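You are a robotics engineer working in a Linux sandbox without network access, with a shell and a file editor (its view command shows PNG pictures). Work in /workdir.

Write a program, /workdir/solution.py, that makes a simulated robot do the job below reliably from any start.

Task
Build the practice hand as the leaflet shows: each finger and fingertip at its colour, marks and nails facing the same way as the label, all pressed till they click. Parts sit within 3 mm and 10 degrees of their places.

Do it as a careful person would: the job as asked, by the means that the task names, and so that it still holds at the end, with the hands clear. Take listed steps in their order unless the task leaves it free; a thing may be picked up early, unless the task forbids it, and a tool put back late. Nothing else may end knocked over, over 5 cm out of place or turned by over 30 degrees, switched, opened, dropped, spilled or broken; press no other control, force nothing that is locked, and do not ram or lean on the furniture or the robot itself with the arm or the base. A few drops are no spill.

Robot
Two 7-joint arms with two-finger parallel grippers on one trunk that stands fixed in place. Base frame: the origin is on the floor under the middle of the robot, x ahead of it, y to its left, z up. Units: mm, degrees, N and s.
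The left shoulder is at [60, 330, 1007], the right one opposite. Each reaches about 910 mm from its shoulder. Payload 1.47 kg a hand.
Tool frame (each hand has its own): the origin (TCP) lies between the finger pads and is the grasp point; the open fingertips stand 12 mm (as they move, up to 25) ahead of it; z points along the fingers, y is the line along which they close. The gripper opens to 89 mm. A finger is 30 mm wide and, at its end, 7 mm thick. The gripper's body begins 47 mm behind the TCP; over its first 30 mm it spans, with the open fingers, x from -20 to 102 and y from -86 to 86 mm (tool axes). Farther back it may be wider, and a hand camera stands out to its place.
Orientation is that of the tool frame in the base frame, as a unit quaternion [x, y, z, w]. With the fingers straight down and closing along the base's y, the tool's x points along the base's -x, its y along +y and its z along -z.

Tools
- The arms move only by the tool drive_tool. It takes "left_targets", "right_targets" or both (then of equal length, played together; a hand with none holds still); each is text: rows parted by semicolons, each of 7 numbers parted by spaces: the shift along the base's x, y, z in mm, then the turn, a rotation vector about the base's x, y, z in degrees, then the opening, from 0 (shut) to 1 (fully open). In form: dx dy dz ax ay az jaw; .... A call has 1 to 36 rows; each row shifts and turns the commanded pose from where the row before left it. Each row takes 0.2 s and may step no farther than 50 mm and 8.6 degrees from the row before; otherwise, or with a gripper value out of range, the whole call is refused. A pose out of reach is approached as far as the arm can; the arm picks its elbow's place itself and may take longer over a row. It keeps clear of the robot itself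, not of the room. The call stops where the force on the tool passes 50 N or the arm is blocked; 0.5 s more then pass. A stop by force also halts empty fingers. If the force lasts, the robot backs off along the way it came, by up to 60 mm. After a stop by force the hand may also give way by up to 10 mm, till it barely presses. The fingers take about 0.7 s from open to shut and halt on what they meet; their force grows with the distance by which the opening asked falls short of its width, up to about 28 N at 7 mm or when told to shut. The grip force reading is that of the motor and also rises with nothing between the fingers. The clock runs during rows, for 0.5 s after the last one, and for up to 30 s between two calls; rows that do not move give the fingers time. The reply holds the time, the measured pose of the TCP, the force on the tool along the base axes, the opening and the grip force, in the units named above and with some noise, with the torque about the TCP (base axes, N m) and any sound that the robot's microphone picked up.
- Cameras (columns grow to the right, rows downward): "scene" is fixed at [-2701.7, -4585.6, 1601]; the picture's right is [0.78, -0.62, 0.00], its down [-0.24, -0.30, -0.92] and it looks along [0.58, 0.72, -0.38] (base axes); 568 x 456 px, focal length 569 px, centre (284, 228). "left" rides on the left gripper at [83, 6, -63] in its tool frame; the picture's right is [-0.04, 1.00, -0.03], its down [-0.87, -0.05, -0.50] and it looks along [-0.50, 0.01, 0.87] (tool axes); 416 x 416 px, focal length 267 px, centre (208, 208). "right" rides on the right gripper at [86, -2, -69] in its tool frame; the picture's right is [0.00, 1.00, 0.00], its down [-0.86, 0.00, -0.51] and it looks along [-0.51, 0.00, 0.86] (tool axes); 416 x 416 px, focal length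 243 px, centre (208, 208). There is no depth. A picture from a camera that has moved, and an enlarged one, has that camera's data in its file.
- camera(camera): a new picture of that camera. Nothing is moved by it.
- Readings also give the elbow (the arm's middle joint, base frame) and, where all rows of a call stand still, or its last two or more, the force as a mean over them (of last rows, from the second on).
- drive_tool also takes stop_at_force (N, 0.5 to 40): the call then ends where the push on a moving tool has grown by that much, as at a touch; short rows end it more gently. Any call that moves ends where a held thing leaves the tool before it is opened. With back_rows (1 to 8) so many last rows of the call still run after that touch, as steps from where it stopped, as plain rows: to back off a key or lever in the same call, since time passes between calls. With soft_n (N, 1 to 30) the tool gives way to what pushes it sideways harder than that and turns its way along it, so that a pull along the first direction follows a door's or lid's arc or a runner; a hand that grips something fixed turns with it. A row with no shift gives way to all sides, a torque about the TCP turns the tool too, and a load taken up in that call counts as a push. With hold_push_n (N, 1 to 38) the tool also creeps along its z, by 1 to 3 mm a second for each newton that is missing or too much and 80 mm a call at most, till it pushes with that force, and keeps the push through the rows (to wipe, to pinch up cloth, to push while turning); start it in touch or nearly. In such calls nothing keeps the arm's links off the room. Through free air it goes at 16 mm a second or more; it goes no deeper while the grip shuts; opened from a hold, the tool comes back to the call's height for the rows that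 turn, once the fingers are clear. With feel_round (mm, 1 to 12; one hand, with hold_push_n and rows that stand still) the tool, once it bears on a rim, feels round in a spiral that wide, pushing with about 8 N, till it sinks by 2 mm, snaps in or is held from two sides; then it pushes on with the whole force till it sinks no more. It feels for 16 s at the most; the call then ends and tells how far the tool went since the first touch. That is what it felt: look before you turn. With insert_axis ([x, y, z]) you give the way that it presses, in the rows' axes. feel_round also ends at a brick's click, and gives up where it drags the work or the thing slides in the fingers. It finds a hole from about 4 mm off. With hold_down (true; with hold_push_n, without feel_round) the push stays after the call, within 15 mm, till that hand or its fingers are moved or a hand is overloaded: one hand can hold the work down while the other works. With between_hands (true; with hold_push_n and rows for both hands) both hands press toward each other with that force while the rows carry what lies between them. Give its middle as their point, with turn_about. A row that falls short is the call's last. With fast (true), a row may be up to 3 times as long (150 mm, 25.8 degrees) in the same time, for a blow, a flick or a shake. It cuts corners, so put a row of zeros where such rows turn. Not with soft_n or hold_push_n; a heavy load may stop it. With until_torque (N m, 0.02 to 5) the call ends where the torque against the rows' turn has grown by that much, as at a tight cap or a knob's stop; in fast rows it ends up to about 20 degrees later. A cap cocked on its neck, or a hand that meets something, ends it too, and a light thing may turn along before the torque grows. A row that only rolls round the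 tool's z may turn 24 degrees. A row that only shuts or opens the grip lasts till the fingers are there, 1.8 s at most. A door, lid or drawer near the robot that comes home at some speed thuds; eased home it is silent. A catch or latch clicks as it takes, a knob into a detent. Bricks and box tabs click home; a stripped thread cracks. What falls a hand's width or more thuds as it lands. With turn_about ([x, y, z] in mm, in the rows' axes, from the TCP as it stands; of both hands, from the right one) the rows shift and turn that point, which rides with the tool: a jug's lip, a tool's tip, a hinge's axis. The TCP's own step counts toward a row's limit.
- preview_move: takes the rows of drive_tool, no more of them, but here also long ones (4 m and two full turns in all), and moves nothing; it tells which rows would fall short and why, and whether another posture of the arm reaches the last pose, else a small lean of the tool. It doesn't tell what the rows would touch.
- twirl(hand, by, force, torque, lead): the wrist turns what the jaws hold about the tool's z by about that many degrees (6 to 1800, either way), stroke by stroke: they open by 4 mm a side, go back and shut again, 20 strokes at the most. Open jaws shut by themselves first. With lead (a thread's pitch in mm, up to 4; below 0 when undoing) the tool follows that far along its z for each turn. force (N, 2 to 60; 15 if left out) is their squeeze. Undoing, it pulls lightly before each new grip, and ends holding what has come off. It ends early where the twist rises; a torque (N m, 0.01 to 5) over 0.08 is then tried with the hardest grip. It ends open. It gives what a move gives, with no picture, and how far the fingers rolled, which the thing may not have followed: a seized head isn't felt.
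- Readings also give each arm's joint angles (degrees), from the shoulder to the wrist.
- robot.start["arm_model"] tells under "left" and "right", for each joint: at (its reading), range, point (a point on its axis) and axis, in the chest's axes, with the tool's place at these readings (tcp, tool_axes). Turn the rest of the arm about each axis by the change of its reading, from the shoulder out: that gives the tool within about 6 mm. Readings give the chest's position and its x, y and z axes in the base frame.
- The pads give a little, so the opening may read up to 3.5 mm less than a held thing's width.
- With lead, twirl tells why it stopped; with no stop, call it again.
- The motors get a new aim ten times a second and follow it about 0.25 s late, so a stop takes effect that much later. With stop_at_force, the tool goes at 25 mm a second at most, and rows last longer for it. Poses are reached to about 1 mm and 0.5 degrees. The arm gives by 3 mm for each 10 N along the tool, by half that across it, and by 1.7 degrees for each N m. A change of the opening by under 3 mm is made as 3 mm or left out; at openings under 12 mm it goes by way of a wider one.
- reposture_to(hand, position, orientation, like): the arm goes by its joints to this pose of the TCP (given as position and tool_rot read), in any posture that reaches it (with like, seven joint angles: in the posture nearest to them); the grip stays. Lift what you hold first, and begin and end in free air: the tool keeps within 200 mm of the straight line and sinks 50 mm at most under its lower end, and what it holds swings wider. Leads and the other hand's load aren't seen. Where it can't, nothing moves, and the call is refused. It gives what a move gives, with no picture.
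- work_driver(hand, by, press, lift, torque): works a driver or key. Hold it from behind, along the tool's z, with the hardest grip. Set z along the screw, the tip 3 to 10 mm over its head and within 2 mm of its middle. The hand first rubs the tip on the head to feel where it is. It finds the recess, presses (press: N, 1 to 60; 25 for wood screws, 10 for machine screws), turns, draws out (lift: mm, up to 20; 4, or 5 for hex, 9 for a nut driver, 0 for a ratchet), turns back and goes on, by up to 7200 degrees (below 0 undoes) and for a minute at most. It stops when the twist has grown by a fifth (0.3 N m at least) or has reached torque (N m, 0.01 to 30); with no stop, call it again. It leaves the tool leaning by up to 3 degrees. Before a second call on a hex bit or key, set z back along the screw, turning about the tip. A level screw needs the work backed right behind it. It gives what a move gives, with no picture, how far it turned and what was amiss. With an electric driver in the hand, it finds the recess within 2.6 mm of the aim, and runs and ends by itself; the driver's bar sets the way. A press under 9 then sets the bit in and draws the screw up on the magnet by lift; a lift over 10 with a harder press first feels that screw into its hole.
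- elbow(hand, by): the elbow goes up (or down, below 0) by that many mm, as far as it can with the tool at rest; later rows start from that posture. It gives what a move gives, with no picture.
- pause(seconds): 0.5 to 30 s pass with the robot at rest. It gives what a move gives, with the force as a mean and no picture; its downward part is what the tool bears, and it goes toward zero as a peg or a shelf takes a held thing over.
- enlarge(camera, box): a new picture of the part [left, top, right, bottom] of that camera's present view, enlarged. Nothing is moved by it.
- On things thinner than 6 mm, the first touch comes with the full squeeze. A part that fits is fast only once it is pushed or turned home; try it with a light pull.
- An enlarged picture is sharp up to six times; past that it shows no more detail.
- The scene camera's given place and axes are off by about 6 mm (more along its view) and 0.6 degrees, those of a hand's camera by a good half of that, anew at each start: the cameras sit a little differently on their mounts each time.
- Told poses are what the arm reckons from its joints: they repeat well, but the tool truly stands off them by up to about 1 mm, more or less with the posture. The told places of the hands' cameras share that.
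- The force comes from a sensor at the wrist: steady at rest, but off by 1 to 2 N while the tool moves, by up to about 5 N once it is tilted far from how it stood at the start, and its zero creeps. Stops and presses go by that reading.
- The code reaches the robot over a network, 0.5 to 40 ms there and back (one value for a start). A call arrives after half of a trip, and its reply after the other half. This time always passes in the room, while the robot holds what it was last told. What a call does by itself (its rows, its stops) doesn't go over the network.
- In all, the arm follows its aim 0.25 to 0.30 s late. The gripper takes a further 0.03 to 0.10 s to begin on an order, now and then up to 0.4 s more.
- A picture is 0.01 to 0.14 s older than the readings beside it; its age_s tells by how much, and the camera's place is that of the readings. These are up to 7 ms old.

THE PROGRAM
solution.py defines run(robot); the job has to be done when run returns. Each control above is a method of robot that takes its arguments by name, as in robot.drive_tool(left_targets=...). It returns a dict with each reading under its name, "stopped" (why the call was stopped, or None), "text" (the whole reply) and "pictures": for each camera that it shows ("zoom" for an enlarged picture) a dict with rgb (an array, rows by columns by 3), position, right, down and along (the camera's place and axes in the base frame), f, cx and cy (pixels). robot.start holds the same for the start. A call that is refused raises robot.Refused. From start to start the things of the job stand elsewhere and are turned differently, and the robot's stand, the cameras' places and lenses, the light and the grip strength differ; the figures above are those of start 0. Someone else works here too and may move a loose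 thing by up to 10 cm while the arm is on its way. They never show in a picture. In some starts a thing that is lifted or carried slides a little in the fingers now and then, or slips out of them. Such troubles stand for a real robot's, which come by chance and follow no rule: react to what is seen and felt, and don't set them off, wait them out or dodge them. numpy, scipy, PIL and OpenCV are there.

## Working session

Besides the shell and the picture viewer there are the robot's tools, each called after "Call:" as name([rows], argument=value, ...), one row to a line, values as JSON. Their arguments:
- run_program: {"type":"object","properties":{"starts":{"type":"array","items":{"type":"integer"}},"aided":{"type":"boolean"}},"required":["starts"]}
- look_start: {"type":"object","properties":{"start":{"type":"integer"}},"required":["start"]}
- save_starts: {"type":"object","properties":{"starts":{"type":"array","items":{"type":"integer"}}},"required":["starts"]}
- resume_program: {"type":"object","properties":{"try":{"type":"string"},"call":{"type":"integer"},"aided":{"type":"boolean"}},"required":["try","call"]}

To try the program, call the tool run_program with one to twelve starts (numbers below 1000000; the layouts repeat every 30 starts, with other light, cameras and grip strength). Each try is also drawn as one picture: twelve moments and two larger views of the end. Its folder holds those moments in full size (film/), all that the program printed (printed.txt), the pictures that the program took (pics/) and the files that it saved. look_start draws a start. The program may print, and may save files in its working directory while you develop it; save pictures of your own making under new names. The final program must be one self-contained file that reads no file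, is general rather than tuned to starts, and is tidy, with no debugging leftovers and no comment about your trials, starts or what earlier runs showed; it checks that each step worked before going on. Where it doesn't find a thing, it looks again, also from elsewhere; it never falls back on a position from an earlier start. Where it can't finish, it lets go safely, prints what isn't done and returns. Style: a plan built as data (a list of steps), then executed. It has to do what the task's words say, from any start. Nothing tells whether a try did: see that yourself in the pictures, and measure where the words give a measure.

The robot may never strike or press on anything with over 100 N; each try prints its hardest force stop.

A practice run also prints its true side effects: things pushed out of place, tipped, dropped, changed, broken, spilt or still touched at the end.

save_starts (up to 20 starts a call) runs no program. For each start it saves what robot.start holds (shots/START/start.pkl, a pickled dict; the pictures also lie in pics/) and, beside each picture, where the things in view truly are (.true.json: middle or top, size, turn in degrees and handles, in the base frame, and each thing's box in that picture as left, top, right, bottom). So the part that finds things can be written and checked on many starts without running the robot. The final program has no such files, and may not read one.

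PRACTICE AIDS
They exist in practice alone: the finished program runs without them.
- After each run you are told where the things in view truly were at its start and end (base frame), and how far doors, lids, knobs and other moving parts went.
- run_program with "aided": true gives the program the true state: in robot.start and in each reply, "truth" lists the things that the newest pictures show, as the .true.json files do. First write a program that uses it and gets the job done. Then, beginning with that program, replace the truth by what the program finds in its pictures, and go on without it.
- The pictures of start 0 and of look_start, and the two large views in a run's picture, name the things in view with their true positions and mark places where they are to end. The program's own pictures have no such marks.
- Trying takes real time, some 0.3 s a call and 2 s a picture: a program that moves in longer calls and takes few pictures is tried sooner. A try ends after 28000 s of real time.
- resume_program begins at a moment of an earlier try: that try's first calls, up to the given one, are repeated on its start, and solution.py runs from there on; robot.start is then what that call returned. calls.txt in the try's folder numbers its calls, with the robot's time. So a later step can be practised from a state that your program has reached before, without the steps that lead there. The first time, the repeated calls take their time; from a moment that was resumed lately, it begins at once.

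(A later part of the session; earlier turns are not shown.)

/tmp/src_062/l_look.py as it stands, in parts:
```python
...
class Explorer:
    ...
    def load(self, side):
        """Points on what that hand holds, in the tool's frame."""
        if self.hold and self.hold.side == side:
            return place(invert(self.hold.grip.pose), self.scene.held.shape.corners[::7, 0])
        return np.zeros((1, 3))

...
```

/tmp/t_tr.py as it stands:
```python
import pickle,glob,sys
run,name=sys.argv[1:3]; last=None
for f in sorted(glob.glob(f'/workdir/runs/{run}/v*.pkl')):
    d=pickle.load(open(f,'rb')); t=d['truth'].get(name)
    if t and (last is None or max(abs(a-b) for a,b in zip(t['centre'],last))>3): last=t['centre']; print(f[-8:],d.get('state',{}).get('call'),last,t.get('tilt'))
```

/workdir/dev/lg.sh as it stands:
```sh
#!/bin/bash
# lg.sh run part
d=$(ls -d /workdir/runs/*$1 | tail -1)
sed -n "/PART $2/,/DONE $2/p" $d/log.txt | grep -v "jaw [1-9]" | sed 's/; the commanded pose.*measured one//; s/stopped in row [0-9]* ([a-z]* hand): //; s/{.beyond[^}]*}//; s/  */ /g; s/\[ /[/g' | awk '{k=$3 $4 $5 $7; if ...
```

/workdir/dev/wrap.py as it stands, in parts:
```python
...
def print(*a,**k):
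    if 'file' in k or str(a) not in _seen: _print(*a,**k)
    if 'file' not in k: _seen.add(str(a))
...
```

Call:
run_program(starts=[150,151,152,153,154,155,157,158,159,160,161,162], aided=true)

```text
start 150: the program ran to its end; ended at 1429 s after 598 calls; force stops 0; side effects: none; picture: runs/062_start150/film.png
truly, at the start (base frame, mm): practice hand stand middle [629.0, 219.0, 780.0], turned 90.0 degrees; plastic palm middle [688.0, 431.0, 779.0], turned -30.0 degrees; plastic thumb middle [564.0, 17.0, 771.0], turned -12.0 degrees; plastic index finger middle [645.0, 23.0, 771.0], turned -11.0 degrees; plastic long finger middle [658.0, -174.0, 803.0], turned -78.0 degrees; plastic ring finger middle [673.0, -19.0, 801.0], turned -80.0 degrees; plastic little finger middle [636.0, -43.0, 771.0], turned 144.0 degrees; red fingertip middle [599.0, -85.0, 780.0], turned 99.0 degrees; yellow fingertip middle [607.0, 4.0, 771.0], turned 18.0 degrees; teal fingertip middle [566.0, -137.0, 771.0], turned -15.0 degrees; purple fingertip middle [587.0, -102.0, 771.0], turned 153.0 degrees; pink fingertip middle [576.0, -47.0, 780.0], turned 83.0 degrees; pink parts board middle [636.0, -71.0, 766.0], turned -88.0 degrees
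truly, at the end (base frame, mm): practice hand stand middle [629.0, 219.0, 780.0], turned 90.0 degrees; plastic palm middle [629.0, 203.0, 837.0], turned 90.0 degrees; plastic thumb middle [629.0, 152.0, 864.0], turned 90.0 degrees; plastic index finger middle [629.0, 185.0, 916.0], turned 90.0 degrees; plastic long finger middle [629.0, 208.0, 921.0], turned 89.0 degrees; plastic ring finger middle [629.0, 231.0, 918.0], turned 90.0 degrees; plastic little finger middle [630.0, 254.0, 911.0], turned 89.0 degrees; red fingertip middle [629.0, 152.0, 901.0], turned 89.0 degrees; yellow fingertip middle [629.0, 184.0, 961.0], turned 89.0 degrees; teal fingertip middle [630.0, 208.0, 970.0], turned 88.0 degrees; purple fingertip middle [630.0, 231.0, 965.0], turned 90.0 degrees; pink fingertip middle [630.0, 253.0, 950.0], turned 89.0 degrees
yellow finger: there was no room to take it
All steps are done.
real 1862s cpu 240s 373MB

start 151: the program ran to its end; ended at 1373 s after 586 calls; force stops 0; side effects: none; picture: runs/062_start151/film.png
truly, at the start (base frame, mm): practice hand stand middle [607.0, 75.0, 785.0], turned -157.0 degrees; plastic palm middle [572.0, 364.0, 784.0], turned -26.0 degrees; plastic thumb middle [515.0, -56.0, 776.0], turned 49.0 degrees; plastic index finger middle [657.0, -77.0, 776.0], turned -9.0 degrees; plastic long finger middle [643.0, -268.0, 809.0], turned -85.0 degrees; plastic ring finger middle [630.0, -119.0, 806.0], turned -92.0 degrees; plastic little finger middle [664.0, -154.0, 776.0], turned -151.0 degrees; red fingertip middle [583.0, -125.0, 776.0], turned 158.0 degrees; yellow fingertip middle [577.0, -291.0, 776.0], turned -130.0 degrees; teal fingertip middle [608.0, -264.0, 776.0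], turned 124.0 degrees; purple fingertip middle [594.0, -85.0, 776.0], turned -1.0 degrees; pink fingertip middle [475.0, -227.0, 770.0], turned -177.0 degrees; grey parts board middle [619.0, 306.0, 771.0], turned -87.0 degrees; pink parts board middle [594.0, -172.0, 771.0], turned -85.0 degrees; gel brush middle [731.0, -47.0, 766.0], turned -89.0 degrees; gel brush middle [763.0, -32.0, 766.0], turned -89.0 degrees
truly, at the end (base frame, mm): practice hand stand middle [607.0, 75.0, 785.0], turned -157.0 degrees; plastic palm middle [621.0, 81.0, 842.0], turned -157.0 degrees; plastic thumb middle [669.0, 101.0, 869.0], turned -156.0 degrees; plastic index finger middle [639.0, 88.0, 921.0], turned -158.0 degrees; plastic long finger middle [618.0, 79.0, 926.0], turned -156.0 degrees; plastic ring finger middle [596.0, 70.0, 923.0], turned -155.0 degrees; plastic little finger middle [575.0, 61.0, 916.0], turned -156.0 degrees; red fingertip middle [668.0, 102.0, 906.0], turned -157.0 degrees; yellow fingertip middle [639.0, 89.0, 966.0], turned -157.0 degrees; teal fingertip middle [618.0, 80.0, 975.0], turned -156.0 degrees; purple fingertip middle [596.0, 70.0, 970.0], turned -156.0 degrees; pink fingertip middle [575.0, 61.0, 955.0], turned -156.0 degrees; practice hand leaflet middle [580.0, 650.0, 894.0], turned -90.0 degrees
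truly, parts that move: acetone pump slides from 0 (shut) to 8 (open) mm: -0 at the start, -0 to -0 on the way, -0 at the end
All steps are done.
real 1896s cpu 241s 282MB

start 152: the program ran to its end; ended at 1096 s after 458 calls; force stops 0; side effects: none; picture: runs/062_start152/film.png
truly, at the start (base frame, mm): practice hand stand middle [635.0, 9.0, 792.0], turned -111.0 degrees; plastic palm middle [665.0, 180.0, 831.0], turned 109.0 degrees; plastic index finger middle [687.0, -157.0, 812.0], turned 87.0 degrees; plastic long finger middle [690.0, -107.0, 816.0], turned 87.0 degrees; plastic ring finger middle [678.0, -307.0, 814.0], turned -88.0 degrees; plastic little finger middle [684.0, -207.0, 806.0], turned -93.0 degrees; red fingertip middle [609.0, -170.0, 793.0], turned 93.0 degrees; yellow fingertip middle [662.0, -383.0, 777.0], turned -84.0 degrees; teal fingertip middle [566.0, -182.0, 783.0], turned -65.0 degrees; purple fingertip middle [573.0, -256.0, 783.0], turned -164.0 degrees; pink fingertip middle [575.0, -126.0, 783.0], turned -146.0 degrees; grey parts board middle [691.0, 202.0, 778.0], turned -78.0 degrees; pink parts board middle [644.0, -205.0, 779.0], turned -93.0 degrees
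truly, at the end (base frame, mm): practice hand stand middle [635.0, 15.0, 792.0], turned -112.0 degrees; plastic palm middle [641.0, 30.0, 849.0], turned -112.0 degrees; plastic thumb middle [660.0, 77.0, 877.0], turned -111.0 degrees; plastic index finger middle [648.0, 47.0, 929.0], turned -114.0 degrees; plastic long finger middle [639.0, 26.0, 933.0], turned -112.0 degrees; plastic ring finger middle [631.0, 5.0, 931.0], turned -111.0 degrees; plastic little finger middle [622.0, -17.0, 923.0], turned -115.0 degrees; red fingertip middle [660.0, 78.0, 913.0], turned -110.0 degrees; yellow fingertip middle [648.0, 48.0, 973.0], turned -113.0 degrees; teal fingertip middle [639.0, 26.0, 983.0], turned -112.0 degrees; purple fingertip middle [630.0, 4.0, 977.0], turned -112.0 degrees; pink fingertip middle [622.0, -17.0, 962.0], turned -113.0 degrees
palm: it did not click
purple finger: it has shifted in the grip
All steps are done.
real 1550s cpu 190s 286MB

start 153: the program ran to its end; ended at 1586 s after 664 calls; force stops 0; side effects: gel brush was pushed out of place; picture: runs/062_start153/film.png
truly, at the start (base frame, mm): practice hand stand middle [614.0, -6.0, 786.0], turned 80.0 degrees; plastic palm middle [656.0, 244.0, 786.0], turned -128.0 degrees; plastic thumb middle [596.0, -294.0, 778.0], turned -15.0 degrees; plastic index finger middle [713.0, -154.0, 777.0], turned 83.0 degrees; plastic long finger middle [600.0, -356.0, 810.0], turned 80.0 degrees; plastic ring finger middle [647.0, -214.0, 808.0], turned -114.0 degrees; plastic little finger middle [708.0, -271.0, 772.0], turned -101.0 degrees; red fingertip middle [562.0, -207.0, 787.0], turned -78.0 degrees; yellow fingertip middle [484.0, -369.0, 771.0],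 turned -122.0 degrees; teal fingertip middle [565.0, -145.0, 777.0], turned -75.0 degrees; purple fingertip middle [518.0, -200.0, 777.0], turned -117.0 degrees; pink fingertip middle [544.0, -253.0, 777.0], turned -120.0 degrees; grey parts board middle [669.0, 173.0, 772.0], turned -78.0 degrees; pink parts board middle [593.0, -249.0, 773.0], turned -108.0 degrees
truly, at the end (base frame, mm): practice hand stand middle [614.0, -6.0, 786.0], turned 80.0 degrees; plastic palm middle [611.0, -21.0, 843.0], turned 80.0 degrees; plastic thumb middle [602.0, -72.0, 871.0], turned 81.0 degrees; plastic index finger middle [608.0, -40.0, 923.0], turned 81.0 degrees; plastic long finger middle [612.0, -17.0, 927.0], turned 79.0 degrees; plastic ring finger middle [616.0, 5.0, 925.0], turned 80.0 degrees; plastic little finger middle [619.0, 28.0, 917.0], turned 80.0 degrees; red fingertip middle [603.0, -72.0, 908.0], turned 80.0 degrees; yellow fingertip middle [608.0, -40.0, 967.0], turned 79.0 degrees; teal fingertip middle [612.0, -17.0, 976.0], turned 81.0 degrees; purple fingertip middle [616.0, 6.0, 971.0], turned 81.0 degrees; pink fingertip middle [620.0, 28.0, 956.0], turned 79.0 degrees
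red finger: the red finger is no longer in the grip
All steps are done.
real 1993s cpu 246s 292MB

start 154: the program ran to its end; ended at 1736 s after 721 calls; force stops 0; side effects: ph little tip on the floor; picture: runs/062_start154/film.png
truly, at the start (base frame, mm): practice hand stand middle [541.0, 75.0, 791.0], turned 48.0 degrees; plastic palm middle [763.0, 304.0, 785.0], turned -152.0 degrees; plastic thumb middle [565.0, -275.0, 782.0], turned 113.0 degrees; plastic index finger middle [580.0, -129.0, 809.0], turned -96.0 degrees; plastic long finger middle [622.0, -103.0, 815.0], turned 60.0 degrees; plastic ring finger middle [505.0, -261.0, 811.0], turned -115.0 degrees; plastic little finger middle [607.0, -196.0, 782.0], turned 137.0 degrees; red fingertip middle [564.0, -32.0, 782.0], turned -142.0 degrees; yellow fingertip middle [528.0, -148.0, 782.0], turned 114.0 degrees; teal fingertip middle [469.0, -236.0, 782.0], turned 24.0 degrees; purple fingertip middle [486.0, -178.0, 791.0], turned 73.0 degrees; pink fingertip middle [513.0, -63.0, 782.0], turned -171.0 degrees; pink parts board middle [538.0, -172.0, 777.0], turned -119.0 degrees
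truly, at the end (base frame, mm): practice hand stand middle [538.0, 70.0, 791.0], turned 46.0 degrees; plastic palm middle [527.0, 58.0, 848.0], turned 46.0 degrees; plastic thumb middle [491.0, 22.0, 875.0], turned 46.0 degrees; plastic index finger middle [514.0, 45.0, 927.0], turned 49.0 degrees; plastic long finger middle [530.0, 61.0, 932.0], turned 45.0 degrees; plastic ring finger middle [546.0, 78.0, 929.0], turned 45.0 degrees; plastic little finger middle [562.0, 94.0, 922.0], turned 47.0 degrees; red fingertip middle [491.0, 21.0, 911.0], turned 47.0 degrees; yellow fingertip middle [514.0, 44.0, 972.0], turned 47.0 degrees; teal fingertip middle [530.0, 61.0, 981.0], turned 50.0 degrees; purple fingertip middle [486.0, -178.0, 791.0], turned 73.0 degrees; pink fingertip middle [644.0, -164.0, 16.0], turned 25.0 degrees
truly, parts that move: acetone pump slides from 0 (shut) to 8 (open) mm: -0 at the start, -0 to -0 on the way, -0 at the end
pink finger: it has shifted in the grip
yellow tip: it would not go in
pink tip: the pink tip is no longer in the grip
Stopped: the pink tip is nowhere to be seen. Not done: fit part pink tip, fit part purple tip, put stand back, inspect
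real 2069s cpu 244s 300MB

start 155: the program ran to its end; ended at 1691 s after 715 calls; force stops 0; side effects: none; picture: runs/062_start155/film.png
truly, at the start (base frame, mm): practice hand stand middle [609.0, 174.0, 782.0], turned -156.0 degrees; plastic palm middle [643.0, 391.0, 781.0], turned 110.0 degrees; plastic thumb middle [528.0, -130.0, 773.0], turned -31.0 degrees; plastic index finger middle [691.0, -51.0, 773.0], turned -139.0 degrees; plastic long finger middle [613.0, -258.0, 806.0], turned 82.0 degrees; plastic ring finger middle [648.0, -113.0, 803.0], turned 80.0 degrees; plastic little finger middle [684.0, -139.0, 773.0], turned -18.0 degrees; red fingertip middle [546.0, -204.0, 782.0], turned 88.0 degrees; yellow fingertip middle [507.0, -202.0, 773.0], turned -131.0 degrees; teal fingertip middle [617.0, -81.0, 773.0], turned -137.0 degrees; purple fingertip middle [573.0, -67.0, 782.0], turned -113.0 degrees; pink fingertip middle [572.0, -159.0, 773.0], turned 84.0 degrees; pink parts board middle [598.0, -152.0, 768.0], turned -104.0 degrees; grey parts board middle [625.0, 358.0, 768.0], turned -99.0 degrees
truly, at the end (base frame, mm): practice hand stand middle [608.0, 172.0, 782.0], turned -159.0 degrees; plastic palm middle [623.0, 177.0, 839.0], turned -159.0 degrees; plastic thumb middle [671.0, 196.0, 866.0], turned -158.0 degrees; plastic index finger middle [641.0, 184.0, 918.0], turned -160.0 degrees; plastic long finger middle [619.0, 176.0, 923.0], turned -158.0 degrees; plastic ring finger middle [598.0, 168.0, 920.0], turned -158.0 degrees; plastic little finger middle [576.0, 159.0, 913.0], turned -161.0 degrees; red fingertip middle [671.0, 196.0, 903.0], turned -160.0 degrees; yellow fingertip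 middle [641.0, 184.0, 963.0], turned -160.0 degrees; teal fingertip middle [619.0, 176.0, 972.0], turned -160.0 degrees; purple fingertip middle [598.0, 168.0, 967.0], turned -160.0 degrees; pink fingertip middle [577.0, 160.0, 952.0], turned -160.0 degrees
truly, parts that move: acetone pump slides from 0 (shut) to 8 (open) mm: -0 at the start, -0 to -0 on the way, -0 at the end
palm: the stand is not where it was
red finger: it has shifted in the grip
red tip: the red tip is no longer in the grip
All steps are done.
real 2161s cpu 275s 289MB

start 157: the program ran to its end; ended at 2104 s after 885 calls; force stops 0; side effects: ph ring tip on the floor; picture: runs/062_start157/film.png
truly, at the start (base frame, mm): practice hand stand middle [618.0, 196.0, 781.0], turned -68.0 degrees; plastic palm middle [530.0, 466.0, 781.0], turned -148.0 degrees; plastic thumb middle [717.0, -145.0, 773.0], turned -29.0 degrees; plastic index finger middle [674.0, 92.0, 773.0], turned -166.0 degrees; plastic long finger middle [688.0, -120.0, 805.0], turned -79.0 degrees; plastic ring finger middle [660.0, 27.0, 803.0], turned -79.0 degrees; plastic little finger middle [669.0, -22.0, 795.0], turned 101.0 degrees; red fingertip middle [609.0, 24.0, 772.0], turned 146.0 degrees; yellow fingertip middle [637.0, -107.0, 772.0], turned -124.0 degrees; teal fingertip middle [548.0, 40.0, 772.0], turned 163.0 degrees; purple fingertip middle [568.0, -8.0, 772.0], turned 121.0 degrees; pink fingertip middle [570.0, -116.0, 772.0], turned 128.0 degrees; grey parts board middle [556.0, 407.0, 767.0], turned -69.0 degrees; pink parts board middle [630.0, -30.0, 768.0], turned -79.0 degrees
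truly, at the end (base frame, mm): practice hand stand middle [618.0, 197.0, 781.0], turned -67.0 degrees; plastic palm middle [612.0, 212.0, 839.0], turned -67.0 degrees; plastic thumb middle [592.0, 259.0, 866.0], turned -66.0 degrees; plastic index finger middle [605.0, 229.0, 918.0], turned -68.0 degrees; plastic long finger middle [614.0, 208.0, 923.0], turned -68.0 degrees; plastic ring finger middle [623.0, 186.0, 920.0], turned -67.0 degrees; plastic little finger middle [632.0, 165.0, 913.0], turned -64.0 degrees; red fingertip middle [592.0, 259.0, 902.0], turned -67.0 degrees; yellow fingertip middle [605.0, 229.0, 962.0], turned -67.0 degrees; teal fingertip middle [613.0, 208.0, 971.0], turned -67.0 degrees; purple fingertip middle [270.0, 10.0, 7.0], turned 120.0 degrees; pink fingertip middle [632.0, 165.0, 951.0], turned -66.0 degrees; grey parts board middle [556.0, 408.0, 768.0], turned -69.0 degrees
truly, parts that move: acetone pump slides from 0 (shut) to 8 (open) mm: -0 at the start, -0 to -0 on the way, -0 at the end; pink curing lamp sixty second button slides from 0 (shut) to 3 (open) mm: -0 at the start, -0 to -0 on the way, -0 at the end; pink curing lamp thirty second button slides from 0 (shut) to 3 (open) mm: -0 at the start, -0 to -0 on the way, -0 at the end; pink curing lamp ten second button slides from 0 (shut) to 3 (open) mm: -0 at the start, -0 to -0 on the way, -0 at the end
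red finger: the red finger is no longer in the grip
yellow tip: the yellow tip is no longer in the grip
purple tip: the purple tip is no longer in the grip
Stopped: the purple tip is nowhere to be seen. Not done: fit part purple tip, put stand back, inspect
real 2385s cpu 287s 287MB

start 158: the program ran to its end; ended at 1324 s after 555 calls; force stops 0; side effects: none; picture: runs/062_start158/film.png
truly, at the start (base frame, mm): practice hand stand middle [682.0, 114.0, 776.0], turned 84.0 degrees; plastic palm middle [650.0, 353.0, 776.0], turned -20.0 degrees; plastic thumb middle [740.0, -50.0, 762.0], turned -32.0 degrees; plastic index finger middle [748.0, -5.0, 762.0], turned -97.0 degrees; plastic long finger middle [717.0, -240.0, 800.0], turned -75.0 degrees; plastic ring finger middle [679.0, -95.0, 797.0], turned 105.0 degrees; plastic little finger middle [663.0, -167.0, 768.0], turned -167.0 degrees; red fingertip middle [581.0, -101.0, 767.0], turned 63.0 degrees; yellow fingertip middle [546.0, -251.0, 761.0], turned -178.0 degrees; teal fingertip middle [571.0, -75.0, 767.0], turned -103.0 degrees; purple fingertip middle [584.0, -191.0, 767.0], turned 119.0 degrees; pink fingertip middle [609.0, -179.0, 776.0], turned 81.0 degrees; pink parts board middle [653.0, -154.0, 762.0], turned -75.0 degrees; grey parts board middle [662.0, 291.0, 762.0], turned -91.0 degrees
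truly, at the end (base frame, mm): practice hand stand middle [682.0, 114.0, 776.0], turned 83.0 degrees; plastic palm middle [680.0, 98.0, 833.0], turned 83.0 degrees; plastic thumb middle [674.0, 47.0, 861.0], turned 85.0 degrees; plastic index finger middle [678.0, 80.0, 913.0], turned 84.0 degrees; plastic ring finger middle [684.0, 125.0, 915.0], turned 83.0 degrees; plastic little finger middle [687.0, 148.0, 907.0], turned 83.0 degrees; red fingertip middle [674.0, 47.0, 897.0], turned 83.0 degrees; yellow fingertip middle [678.0, 79.0, 957.0], turned 83.0 degrees; teal fingertip middle [681.0, 102.0, 966.0], turned 83.0 degrees; purple fingertip middle [685.0, 126.0, 961.0], turned 83.0 degrees; pink fingertip middle [687.0, 148.0, 946.0], turned 82.0 degrees
truly, parts that move: acetone pump slides from 0 (shut) to 8 (open) mm: -0 at the start, -0 to -0 on the way, -0 at the end
teal tip: it has shifted in the grip
purple tip: it has shifted in the grip
All steps are done.
real 1840s cpu 234s 297MB

start 159: the program ran to its end; ended at 1391 s after 585 calls; force stops 0; side effects: none; picture: runs/062_start159/film.png
truly, at the start (base frame, mm): practice hand stand middle [529.0, 186.0, 784.0], turned -31.0 degrees; plastic palm middle [488.0, 408.0, 782.0], turned -41.0 degrees; plastic thumb middle [551.0, -21.0, 776.0], turned -73.0 degrees; plastic index finger middle [657.0, 62.0, 804.0], turned -97.0 degrees; plastic long finger middle [632.0, -137.0, 808.0], turned -97.0 degrees; plastic ring finger middle [651.0, 12.0, 806.0], turned -97.0 degrees; plastic little finger middle [672.0, -64.0, 776.0], turned 154.0 degrees; red fingertip middle [531.0, -103.0, 775.0], turned 55.0 degrees; yellow fingertip middle [559.0, 82.0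, 775.0], turned -148.0 degrees; teal fingertip middle [620.0, 28.0, 775.0], turned -55.0 degrees; purple fingertip middle [535.0, -69.0, 785.0], turned -116.0 degrees; pink fingertip middle [507.0, -52.0, 770.0], turned -14.0 degrees; pink parts board middle [605.0, -33.0, 771.0], turned -97.0 degrees; grey parts board middle [575.0, 389.0, 770.0], turned -85.0 degrees; gel brush middle [696.0, 185.0, 766.0], turned -101.0 degrees
truly, at the end (base frame, mm): practice hand stand middle [525.0, 190.0, 784.0], turned -32.0 degrees; plastic palm middle [511.0, 198.0, 841.0], turned -32.0 degrees; plastic thumb middle [468.0, 225.0, 869.0], turned -32.0 degrees; plastic index finger middle [495.0, 208.0, 921.0], turned -31.0 degrees; plastic long finger middle [515.0, 196.0, 925.0], turned -28.0 degrees; plastic ring finger middle [535.0, 184.0, 923.0], turned -32.0 degrees; plastic little finger middle [554.0, 172.0, 915.0], turned -32.0 degrees; red fingertip middle [467.0, 225.0, 905.0], turned -31.0 degrees; yellow fingertip middle [495.0, 208.0, 965.0], turned -29.0 degrees; teal fingertip middle [515.0, 196.0, 974.0], turned -31.0 degrees; purple fingertip middle [535.0, 184.0, 969.0], turned -30.0 degrees; pink fingertip middle [554.0, 172.0, 954.0], turned -32.0 degrees; grey parts board middle [575.0, 389.0, 770.0], turned -85.0 degrees
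purple tip: the purple tip is no longer in the grip
All steps are done.
real 1909s cpu 239s 285MB

start 160: the program ran to its end; ended at 1475 s after 625 calls; force stops 0; side effects: none; picture: runs/062_start160/film.png
truly, at the start (base frame, mm): practice hand stand middle [711.0, 72.0, 792.0], turned -80.0 degrees; plastic palm middle [736.0, 368.0, 791.0], turned 15.0 degrees; plastic thumb middle [635.0, -180.0, 783.0], turned 108.0 degrees; plastic index finger middle [691.0, -72.0, 811.0], turned -89.0 degrees; plastic long finger middle [695.0, -272.0, 816.0], turned 91.0 degrees; plastic ring finger middle [692.0, -122.0, 813.0], turned -98.0 degrees; plastic little finger middle [787.0, -111.0, 777.0], turned 32.0 degrees; red fingertip middle [596.0, -90.0, 783.0], turned 127.0 degrees; yellow fingertip middle [600.0, -305.0, 783.0], turned 11.0 degrees; teal fingertip middle [648.0, -91.0, 783.0], turned 137.0 degrees; purple fingertip middle [539.0, -248.0, 777.0], turned 57.0 degrees; pink fingertip middle [565.0, -179.0, 783.0], turned -114.0 degrees; pink parts board middle [653.0, -173.0, 778.0], turned -89.0 degrees; grey parts board middle [711.0, 326.0, 778.0], turned -158.0 degrees
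truly, at the end (base frame, mm): practice hand stand middle [673.0, 88.0, 792.0], turned -82.0 degrees; plastic palm middle [670.0, 103.0, 849.0], turned -82.0 degrees; plastic thumb middle [663.0, 154.0, 876.0], turned -82.0 degrees; plastic index finger middle [668.0, 122.0, 928.0], turned -83.0 degrees; plastic long finger middle [671.0, 99.0, 933.0], turned -83.0 degrees; plastic ring finger middle [674.0, 76.0, 930.0], turned -82.0 degrees; plastic little finger middle [677.0, 53.0, 923.0], turned -82.0 degrees; red fingertip middle [663.0, 154.0, 913.0], turned -83.0 degrees; yellow fingertip middle [667.0, 122.0, 973.0], turned -84.0 degrees; teal fingertip middle [670.0, 99.0, 982.0], turned -80.0 degrees; purple fingertip middle [674.0, 76.0, 977.0], turned -81.0 degrees; pink fingertip middle [677.0, 53.0, 962.0], turned -82.0 degrees
truly, parts that move: acetone pump slides from 0 (shut) to 8 (open) mm: -0 at the start, -0 to -0 on the way, -0 at the end
purple finger: it sticks in the rack
All steps are done.
real 1887s cpu 231s 306MB

start 161: the program ran to its end; ended at 1338 s after 560 calls; force stops 0; side effects: none; picture: runs/062_start161/film.png
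truly, at the start (base frame, mm): practice hand stand middle [514.0, 237.0, 773.0], turned -88.0 degrees; plastic palm middle [527.0, 455.0, 812.0], turned 87.0 degrees; plastic thumb middle [663.0, -15.0, 765.0], turned -9.0 degrees; plastic index finger middle [541.0, 108.0, 765.0], turned 17.0 degrees; plastic long finger middle [654.0, -85.0, 797.0], turned -70.0 degrees; plastic ring finger middle [603.0, 57.0, 795.0], turned 117.0 degrees; plastic little finger middle [585.0, -30.0, 765.0], turned -39.0 degrees; red fingertip middle [502.0, 35.0, 774.0], turned 111.0 degrees; yellow fingertip middle [527.0, -135.0, 761.0], turned -127.0 degrees; teal fingertip middle [496.0, 101.0, 764.0], turned 62.0 degrees; purple fingertip middle [538.0, -72.0, 764.0], turned 14.0 degrees; pink fingertip middle [557.0, 5.0, 774.0], turned 123.0 degrees; pink parts board middle [583.0, -4.0, 760.0], turned -70.0 degrees; instrument tray middle [760.0, -241.0, 765.0], turned -68.0 degrees; gel brush middle [692.0, 122.0, 755.0], turned -68.0 degrees; cotton pad middle [781.0, -35.0, 754.0], its own corners [[746.0, -12.0, 753.0], [755.0, -61.0, 753.0], [816.0, -57.0, 753.0], [806.0, -8.0, 753.0]], 100% lying open
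truly, at the end (base frame, mm): practice hand stand middle [514.0, 239.0, 773.0], turned -85.0 degrees; plastic palm middle [512.0, 255.0, 830.0], turned -85.0 degrees; plastic thumb middle [507.0, 306.0, 858.0], turned -86.0 degrees; plastic index finger middle [510.0, 273.0, 910.0], turned -85.0 degrees; plastic long finger middle [512.0, 251.0, 914.0], turned -85.0 degrees; plastic ring finger middle [515.0, 228.0, 912.0], turned -83.0 degrees; plastic little finger middle [517.0, 205.0, 904.0], turned -86.0 degrees; red fingertip middle [507.0, 306.0, 894.0], turned -85.0 degrees; yellow fingertip middle [510.0, 274.0, 954.0], turned -83.0 degrees; teal fingertip middle [512.0, 251.0, 964.0], turned -84.0 degrees; purple fingertip middle [514.0, 228.0, 958.0], turned -85.0 degrees; pink fingertip middle [516.0, 205.0, 943.0], turned -85.0 degrees; grey parts board middle [562.0, 474.0, 759.0], turned -55.0 degrees
truly, parts that move: acetone pump slides from 0 (shut) to 8 (open) mm: -0 at the start, -0 to -0 on the way, -0 at the end
purple finger: it would not go in
purple finger: it has shifted in the grip
purple tip: it has shifted in the grip
All steps are done.
real 1835s cpu 234s 290MB

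start 162: the program ran to its end; ended at 1428 s after 596 calls; force stops 0; side effects: none; picture: runs/062_start162/film.png
truly, at the start (base frame, mm): practice hand stand middle [640.0, 282.0, 777.0], turned -67.0 degrees; plastic palm middle [544.0, 430.0, 776.0], turned -91.0 degrees; plastic thumb middle [664.0, -82.0, 768.0], turned -93.0 degrees; plastic index finger middle [648.0, 138.0, 769.0], turned -169.0 degrees; plastic long finger middle [689.0, 89.0, 801.0], turned 87.0 degrees; plastic ring finger middle [704.0, -60.0, 798.0], turned 98.0 degrees; plastic little finger middle [658.0, 31.0, 768.0], turned -31.0 degrees; red fingertip middle [590.0, 92.0, 768.0], turned -135.0 degrees; yellow fingertip middle [555.0, -89.0, 762.0], turned -174.0 degrees; teal fingertip middle [552.0, 157.0, 762.0], turned -31.0 degrees; purple fingertip middle [586.0, -38.0, 768.0], turned -84.0 degrees; pink fingertip middle [571.0, 34.0, 768.0], turned -150.0 degrees; pink parts board middle [654.0, 35.0, 763.0], turned -84.0 degrees; grey parts board middle [587.0, 471.0, 763.0], turned -110.0 degrees
truly, at the end (base frame, mm): practice hand stand middle [639.0, 280.0, 777.0], turned -64.0 degrees; plastic palm middle [632.0, 294.0, 834.0], turned -64.0 degrees; plastic thumb middle [609.0, 340.0, 861.0], turned -62.0 degrees; plastic index finger middle [624.0, 311.0, 913.0], turned -65.0 degrees; plastic long finger middle [634.0, 290.0, 918.0], turned -65.0 degrees; plastic ring finger middle [644.0, 270.0, 915.0], turned -64.0 degrees; plastic little finger middle [654.0, 249.0, 908.0], turned -62.0 degrees; red fingertip middle [609.0, 340.0, 897.0], turned -61.0 degrees; yellow fingertip middle [623.0, 311.0, 958.0], turned -64.0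 degrees; teal fingertip middle [634.0, 290.0, 967.0], turned -65.0 degrees; purple fingertip middle [644.0, 269.0, 962.0], turned -63.0 degrees; pink fingertip middle [654.0, 249.0, 947.0], turned -65.0 degrees; grey parts board middle [587.0, 471.0, 763.0], turned -111.0 degrees
All steps are done.
real 1946s cpu 238s 293MB
```

```bash
cd /workdir && export OMP_NUM_THREADS=1; for p in "062_start153:red finger" "062_start154:pink tip" "062_start157:purple tip"; do r=${p%%:*}; echo "== $p"; dev/lg.sh $r "${p##*:}" | grep -v REJECTED | head -24; c=$(dev/lg.sh $r "${p##*:}" | grep -m1 "left the tool" | cut -d' ' -f2 | tr -d c); c=${c:-0}; awk -v c=$c '$1>=c-3 && $1<=c' runs/$r/trace.txt; done
```

```text
== 062_start153:red finger
426 c170 PART red finger
426 c170 grip right w55 lean 1 twist -22 padend [-10.7 -7.3 15.4] total 22.2
433 c173 see v44 red finger 0.74 d[-0.1 -0.2 -0.7] r[0.3 0.2 5.2] err[0 -1 -1]
433 c173 grip right w55 lean 0 twist -22 padend [-11.3 -6.3 15.5] total 22.2
440 c176 feel None off [0.3 -0.1 -0.2] F [0.2 0.3 -0.1]
443 c178 jaw 0 -> 54.9 F [0.5 0.2 0.1]
443 c179 inhand v45 0.61 d[-0.1 -0. -0.5] r[0.8 0.8 -1.1] err[0 -1 -1]
447 c181 next spot [605. -470.4 770.6] z[0 100 0] yaw0 lean 1 twist 13 cam low
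451 c183 inhand v46 0.70 d[0.4 0.1 -0. ] r[-0.2 -0.1 -0.5] err[0 -1 0]
455 c184 feel 1.1 off [0. -0.4 1.1] F [0. 0.3 0.2]
458 c186 grip right w17 lean 30 twist 102 padend [1. -0.3 14.5] total 9.0
464 c189 see v47 red finger 0.69 d[0.3 -0.7 -0.7] r[-0.8 -0.5 0.3] err[0 -2 -1]
464 c189 grip right w17 lean 31 twist 101 padend [1. -0.3 14.5] total 9.0
472 c192 feel -1.2 off [0.5 0.7 -1.2] F [0.2 0.4 0.3]
475 c194 jaw 0 -> 17.2 F [0.2 0.2 -0.1]
475 c195 inhand v48 0.49 d[0.3 0.4 -0.1] r[0.1 0.1 -0.9] err[1 -2 -1]
480 c197 next spot [715. -59.6 770.6] z[0 -100 0] yaw-180 lean 30 twist -110 cam low
488 c199 inhand v49 0.59 d[0.3 -0.1 0.7] r[-0.1 -0.1 0.3] err[0 -1 0]
492 c200 feel 1.9 off [0.4 -0.3 1.9] F [0.4 0.3 0. ]
495 c202 grip right w17 lean 45 twist 70 padend [4. -1.1 12.1] total 9.2
505 c206 see v50 red finger 0.70 d[-0.1 -1.2 -1.1] r[-0.2 -0.4 -0.6] err[1 -1 -1]
513 c209 feel -1.4 off [0.2 0.2 -1.4] F [0.1 0.1 0.6]
516 c211 jaw 0 -> 16.9 F [0.2 0.2 -0.4]
516 c212 inhand v51 0.54 d[-0.1 0.1 0.3] r[0. 0.4 0.6] err[1 -1 -1]
213 drive right [715.4, -88.8, 800.8] [-17  62  40  75  15  47 -96] [0.3, 0.3, -0.4] 16.9
214 drive right [715.7, -88.7, 831.0] [-17  59  41  75  15  49 -94] [0.2, 0.3, -0.4] 16.9
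215 drive right [683.6, -152.3, 862.5] [-20  39  32  96  34  42 -41] [0.3, 0.5, -0.7] 0.0
== 062_start154:pink tip
1196 c503 PART pink tip
1196 c503 grip right w17 lean 0 twist -111 padend [-6.5 0.1 12.5] total 15.9
1211 c507 see v110 pink tip 0.64 d[0.2 0.2 0.8] r[0.4 -0.3 -3.3] err[0 0 -1]
1219 c510 feel -1.5 off [0.1 -0.2 -1.5] F [-0.6 0.1 0.1]
1221 c512 jaw 0 -> 16.6 F [-0.4 0.8 -0.1]
1221 c513 inhand v111 0.56 d[0.1 0.3 -0. ] r[-1.1 -0.3 -1.8] err[0 0 -1]
1226 c515 next spot [655.2 -6.3 775.5] z[-87 -50 0] yaw-60 lean 2 twist 2 cam low
1226 c516 REPOSTURE [30 16 0 112 0 52 111] got [30 16 0 112 0 52 112] [513.9, -67.4, 877.0] 
1229 c517 STOP None the held thing left the tool
1229 c517 push None the held thing left the tool moved [0. -0.2 -0.3] 0.1deg F [-0.7 0.4 -0.2] op 0.0
1229 c517 SETBACK the pink tip is no longer in the grip
1229 c518 ! ['heard: thud, thud']
1231 c518 SETBACK the pink tip is no longer in the grip
1231 c518 HUNT pink tip [513.9 -67.6 876.7]
1262 c533 see v118 rack 0.72 d[0.4 -0.6 0. ] r[0. -0.1 -0.2] err[0 0 -1]
1262 c533 see v118 stand 0.63 d[-0.7 -1. 1. ] r[-0. -0.1 -0.3] 
1318 c558 REPOSTURE [47 -20 -22 129 -15 64 -104] got [46 -20 -20 129 -15 64 -105] [443.7, -192.1, 1012.7] 
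1320 c559 REPOSTURE [22 -5 0 116 0 69 -117] got [21 -5 1 116 0 68 -117] [476.1, -158.3, 1003.0] 
1389 c587 REPOSTURE [-18 -3 0 88 0 95 -18] got [-16 -2 -2 88 0 95 -18] [486.9, -472.7, 1159.9] 
1461 c614 REPOSTURE [-19 -3 0 88 0 95 -19] got [-17 -2 -1 88 0 95 -19] [486.8, -474.3, 1160.0] 
1579 c658 REPOSTURE [-103 -19 75 83 40 69 43] got [-102 -17 75 83 37 68 45] [636.0, -395.1, 1275.7] 
1581 c659 REPOSTURE [-58 6 37 77 20 74 55] got [-58 6 37 77 20 74 55] [614.7, -481.5, 1247.4] 
1583 c660 REPOSTURE [-14 30 0 70 0 80 66] got [-13 30 -1 70 1 79 66] [661.9, -477.9, 1000.5] 
1661 c692 REPOSTURE [-45 26 28 87 -18 74 -53] got [-44 26 27 87 -17 74 -53] [582.8, -574.1, 952.2] 
514 drive right [514.6, -67.9, 807.1] [-12  31  45 114 -30  47 132] [-0.3, 0.7, -0.4] 16.6
515 drive right [514.0, -67.6, 836.5] [-13  28  47 113 -27  50 130] [-0.3, 0.4, -0.7] 16.6
516 repos right [513.9, -67.4, 877.0] [ 30  16   0 112   0  52 112] [-0.6, 0.4, -0.2] 16.3
517 drive right [513.9, -67.6, 876.7] [ 30  16   0 112   0  52 112] [-0.7, 0.4, -0.2] 0.0
== 062_start157:purple tip
1470 c631 PART purple tip
1470 c631 grip right w17 lean 1 twist -1 padend [-6.5 -0.6 4.5] total 19.3
1476 c633 REPOSTURE [22 -31 -19 104 -17 103 4] got [20 -31 -18 104 -17 103 4] [362.2, -415.2, 1210.5] 
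1478 c634 REPOSTURE [-19 -3 0 88 0 95 -19] got [-16 -2 -2 88 0 95 -19] [486.6, -473.8, 1161.2] 
1488 c637 see v143 purple tip 0.68 d[-0.2 -0.2 0.7] r[0.7 1. 1.5] err[1 -1 -1]
1495 c640 feel -1.2 off [0.6 -0.2 -1.2] F [-0.3 1. 0.6]
1498 c642 jaw 0 -> 16.7 F [-0.1 1. 0. ]
1498 c643 inhand v144 0.42 d[-0.1 -0.2 -0.1] r[0.4 0.7 0.2] err[1 0 -1]
1501 c645 STOP None the held thing left the tool
1503 c645 push None the held thing left the tool moved [0.1 0.2 29.7] 0.0deg F [-0.1 1. 0. ] op 0.0
1503 c645 SETBACK the purple tip is no longer in the grip
1505 c646 SETBACK the purple tip is no longer in the grip
1505 c646 HUNT purple tip [557.5 -14.4 828.4]
1519 c653 see v147 purple tip 0.76 d[0.2 1.7 22.8] r[-15.2 -16.5 -94.1] err[0 -1 -1]
1519 c653 grip right w17 lean 14 twist -20 padend [0.4 -1.3 16.3] total 20.0
1528 c656 see v148 purple tip 0.78 d[0.7 -0.3 0.5] r[-1.4 -0.5 -1. ] err[1 0 -1]
1528 c656 grip right w17 lean 15 twist -20 padend [0.4 -1.3 16.3] total 20.0
1536 c659 feel -0.3 off [-0. 0.4 -0.3] F [0. 1.3 -0.1]
1538 c661 jaw 0 -> 16.4 F [-0.1 1.4 -0.3]
1538 c662 inhand v149 0.51 d[0.4 0.6 -0.4] r[1. -0.3 2.9] err[1 0 -1]
1543 c664 next spot [620. -227.5 766.3] z[0 100 0] yaw180 lean 13 twist 79 cam high
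1548 c666 inhand v150 0.63 d[-0.1 0.3 0.3] r[-1.5 -0. -1.5] err[0 1 0]
1552 c667 feel 2.1 off [0.6 -0.3 2.1] F [-0.3 1.2 0.1]
1555 c669 grip left w17 lean 60 twist -47 padend [-1.1 6.4 6.5] total 12.7
642 drive right [557.5, -14.2, 792.3] [ 15  37  20  97 -16  49  11] [-0.1, 1.0, 0.0] 16.7
644 drive right [557.4, -14.6, 798.7] [ 15  36  20  97 -16  50  10] [0.0, 1.1, 0.1] 16.7
645 drive right [557.5, -14.4, 828.4] [ 15  34  21  96 -15  53  10] [-0.1, 1.0, 0.0] 0.0
```

```bash
cd /workdir && export OMP_NUM_THREADS=1; dev/lg.sh 062_start153 "red finger" | grep -v REJECTED | sed -n '25,70p'; echo; dev/lg.sh 062_start157 "purple tip" | grep -v REJECTED | sed -n '25,45p'; python3 /tmp/t_tr.py 062_start153 "plastic thumb";  python3 /tmp/t_tr.py 062_start154 "pink fingertip"; python3 - <<'E'
import pickle,glob
last=None
for f in sorted(glob.glob('/workdir/runs/062_start153/v*.pkl')):
    d=pickle.load(open(f,'rb')); t=d['truth'].get('gel brush')
    if t and (last is None or t['centre'] not in last): last=(last or [])+[t['centre']]; print(f[-8:],d.get('state',{}).get('call'),t['centre'],t['yaw'])
E
```

```text
520 c214 next rack [632.3 -262.1 781.6] z[0 0 100] yaw-108 lean 45 twist -128 cam low
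520 c215 STOP None the held thing left the tool
524 c215 push None the held thing left the tool moved [-32.1 -63.6 31.5] 67.1deg F [0.3 0.5 -0.7] op 0.0
524 c215 SETBACK the red finger is no longer in the grip
526 c216 SETBACK the red finger is no longer in the grip
526 c216 HUNT red finger [683.6 -152.3 862.5]
540 c223 see v54 red finger 0.77 d[14.5 48.9 24.3] r[-22.6 13. 30.2] err[0 -1 0]
540 c223 grip right w17 lean 39 twist 47 padend [2.2 -1.6 17.3] total 12.0
554 c227 see v55 red finger 0.75 d[-1.4 -0.7 -0.1] r[0.6 1.4 1.6] err[2 -1 0]
554 c227 grip right w17 lean 38 twist 47 padend [2.2 -1.7 21.3] total 11.8
562 c230 feel -0.0 off [0.2 -0.1 -0. ] F [0.2 0.3 -0.1]
564 c232 jaw 0 -> 16.1 F [0.4 0.5 0.4]
564 c233 inhand v56 0.69 d[0. -0.4 0.2] r[0.1 -1.5 -2.7] err[1 -1 0]
569 c235 next rack [600.9 -357. 781.1] z[0 0 100] yaw-108 lean 53 twist -139 cam low
571 c237 REPOSTURE [5 30 15 81 20 57 -67] got [4 30 17 82 19 56 -66] [676.6, -64.2, 988.5] 
573 c238 REPOSTURE [20 36 0 46 0 98 -47] got [19 36 2 46 -1 98 -46] [641.8, -115.5, 1087.9] 
574 c239 ! ['heard: thud']
574 c239 STOP None the held thing left the tool
581 c239 push None the held thing left the tool moved [-54.3 -235.2 -180.4] 169.6deg F [0.5 0.3 -0.3] op 0.0
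581 c239 SETBACK the red finger is no longer in the grip
583 c240 SETBACK the red finger is no longer in the grip
583 c240 HUNT red finger [587.5 -350.7 907.5]
612 c255 see v63 rack 0.69 d[0.4 -1.4 0.1] r[-0. -0.1 0.2] err[0 0 -1]
637 c267 see v69 red finger 0.71 d[-122.5 -112.6 163.6] r[-112.5 -58.3 -95.4] err[0 0 0]
637 c267 grip right w17 lean 9 twist 138 padend [0. -4. 8.5] total 15.5
646 c270 see v70 red finger 0.73 d[0.1 -0.4 -0.7] r[-1.4 0.6 7.9] err[0 -1 0]
654 c273 feel None off [0.2 0.5 -0.3] F [0.3 0.3 -0.2]
657 c275 jaw 0 -> 17.7 F [0.2 0.1 -0.2]
657 c276 inhand v71 0.56 d[-0.7 -0. 0.2] r[0. 0.2 -0.9] err[0 -1 0]
662 c278 next spot [602.7 116.6 770.7] z[-50 87 0] yaw-150 lean 8 twist 79 cam high
669 c280 inhand v72 0.54 d[-0.3 -0.3 -0.3] r[-0.1 0.2 2.8] err[1 0 0]
673 c281 feel 1.4 off [0.8 0.9 1.4] F [0.4 0.4 0.1]
676 c283 grip left w17 lean 38 twist 140 padend [-0.1 2.7 13.3] total 9.6
693 c288 see v73 red finger 0.66 d[-4.4 1.4 1.9] r[0.5 -0.1 31.5] err[0 0 0]
693 c288 grip right w17 lean 35 twist 73 padend [2.6 2.3 14.5] total 10.8
709 c292 see v74 red finger 0.62 d[-0.7 -0.1 -1.2] r[-0.2 -0.1 -0.6] err[1 -1 0]
709 c292 grip right w17 lean 32 twist 76 padend [0.6 0.8 14.5] total 10.9
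717 c295 feel 0.1 off [0. -0.5 0.1] F [0.2 0.1 0.7]
719 c297 jaw 0 -> 17.2 F [0.2 0.4 0. ]
719 c298 inhand v75 0.54 d[-0.6 0.4 0.1] r[-0.2 -1.2 -1.3] err[1 0 0]
724 c300 next spot [607.7 -456.6 770.7] z[-50 -87 0] yaw-30 lean 30 twist -105 cam low
736 c303 inhand v76 0.61 d[-0.3 -0.1 -0.7] r[0.2 0.3 -0.3] err[0 -1 0]
740 c304 feel 1.0 off [-0.1 0.2 1. ] F [0.4 0.1 -0.6]
743 c306 grip right w17 lean 60 twist 76 padend [3.2 5.6 9. ] total 9.1
753 c310 see v77 red finger 0.72 d[-0.8 0.8 -0.7] r[0. 0.1 7.9] err[1 -1 -1]
760 c313 feel -1.3 off [0.1 -0.3 -1.3] F [0.7 0.1 -0.1]

1561 c671 REPOSTURE [13 -27 -17 105 -13 98 -2] got [12 -26 -17 105 -13 98 -2] [384.5, 427.6, 1187.2] 
1563 c672 REPOSTURE [-19 -3 0 88 0 95 -19] got [-16 -3 -2 88 0 94 -18] [486.3, 474.5, 1158.7] 
1574 c676 see v151 purple tip 0.82 d[-5.2 -0.5 -1. ] r[0.6 1.8 20.1] err[0 0 -1]
1574 c676 grip left w17 lean 61 twist -45 padend [1.2 6.4 6.5] total 12.6
1582 c679 feel -2.0 off [0.6 -0.5 -2. ] F [-0.3 -1.2 0.8]
1585 c681 jaw 0 -> 16.4 F [-0.9 -1. 0.1]
1585 c682 inhand v152 0.48 d[-0.7 0.1 -0.1] r[-0. 1.1 -1.5] err[0 0 -1]
1590 c684 next spot [575. 340. 763.7] z[0 0 100] yaw0 lean 30 twist 78 cam low
1590 c685 ! ['heard: thud']
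1590 c685 STOP None the held thing left the tool
1594 c685 push None the held thing left the tool moved [-27.9 323.5 194. ] 100.8deg F [-0.5 -1.1 -0.2] op 0.0
1594 c685 SETBACK the purple tip is no longer in the grip
1594 c686 ! ['heard: thud, thud']
1596 c686 SETBACK the purple tip is no longer in the grip
1596 c686 HUNT purple tip [596.6 123.9 1016.1]
1614 c695 REPOSTURE [10 -5 13 131 7 39 59] got [9 -5 13 131 7 39 59] [507.2, 132.6, 947.9] 
1617 c696 REPOSTURE [22 1 0 114 0 64 65] got [9 1 13 114 0 64 65] [504.3, 153.9, 972.7] 
1634 c704 see v159 rack 0.59 d[-0.4 -0.2 -0.5] r[0. -0. -0.1] 
1634 c704 see v159 stand 0.73 d[0.1 -0.5 -0.2] r[-0. 0.1 -0.1] 
1660 c715 REPOSTURE [-7 10 28 107 -6 59 -115] got [-7 10 28 108 -6 59 -115] [562.4, 150.8, 966.3] 
1662 c716 REPOSTURE [20 11 0 99 0 70 -119] got [19 11 1 99 0 70 -119] [558.9, 145.7, 994.2] 
v001.pkl None [596.0, -294.0, 778.0] 91
v046.pkl 183 [605.0, -453.0, 801.0] 90
v047.pkl 189 [605.0, -454.0, 772.0] 91
v049.pkl 199 [715.0, -76.0, 802.0] 90
v050.pkl 206 [715.0, -73.0, 772.0] 91
v052.pkl 219 [658.0, -96.0, 772.0] 91
v057.pkl 243 [731.0, -294.0, 772.0] 91
v072.pkl 280 [594.0, 131.0, 801.0] 90
v073.pkl 288 [598.0, 134.0, 772.0] 91
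v076.pkl 303 [600.0, -468.0, 800.0] 90
v077.pkl 310 [598.0, -468.0, 772.0] 91
v079.pkl 320 [630.0, -262.0, 868.0] 1
v080.pkl 322 [632.0, -262.0, 824.0] 1
v081.pkl 331 [631.0, -261.0, 798.0] 0
v085.pkl 346 [604.0, -72.0, 940.0] 1
v086.pkl 348 [603.0, -69.0, 895.0] 1
v087.pkl 358 [602.0, -72.0, 871.0] 0
v001.pkl None [513.0, -63.0, 782.0] 90
v112.pkl 521 [644.0, -164.0, 16.0] 90
v001.pkl None [771.0, -135.0, 768.0] -99.0
v006.pkl None [852.0, -154.0, 768.0] -101.0
v007.pkl None [818.0, -148.0, 768.0] -99.0
v057.pkl 243 [772.0, -135.0, 768.0] -99.0
v100.pkl 405 [766.0, -135.0, 768.0] -94.0
```

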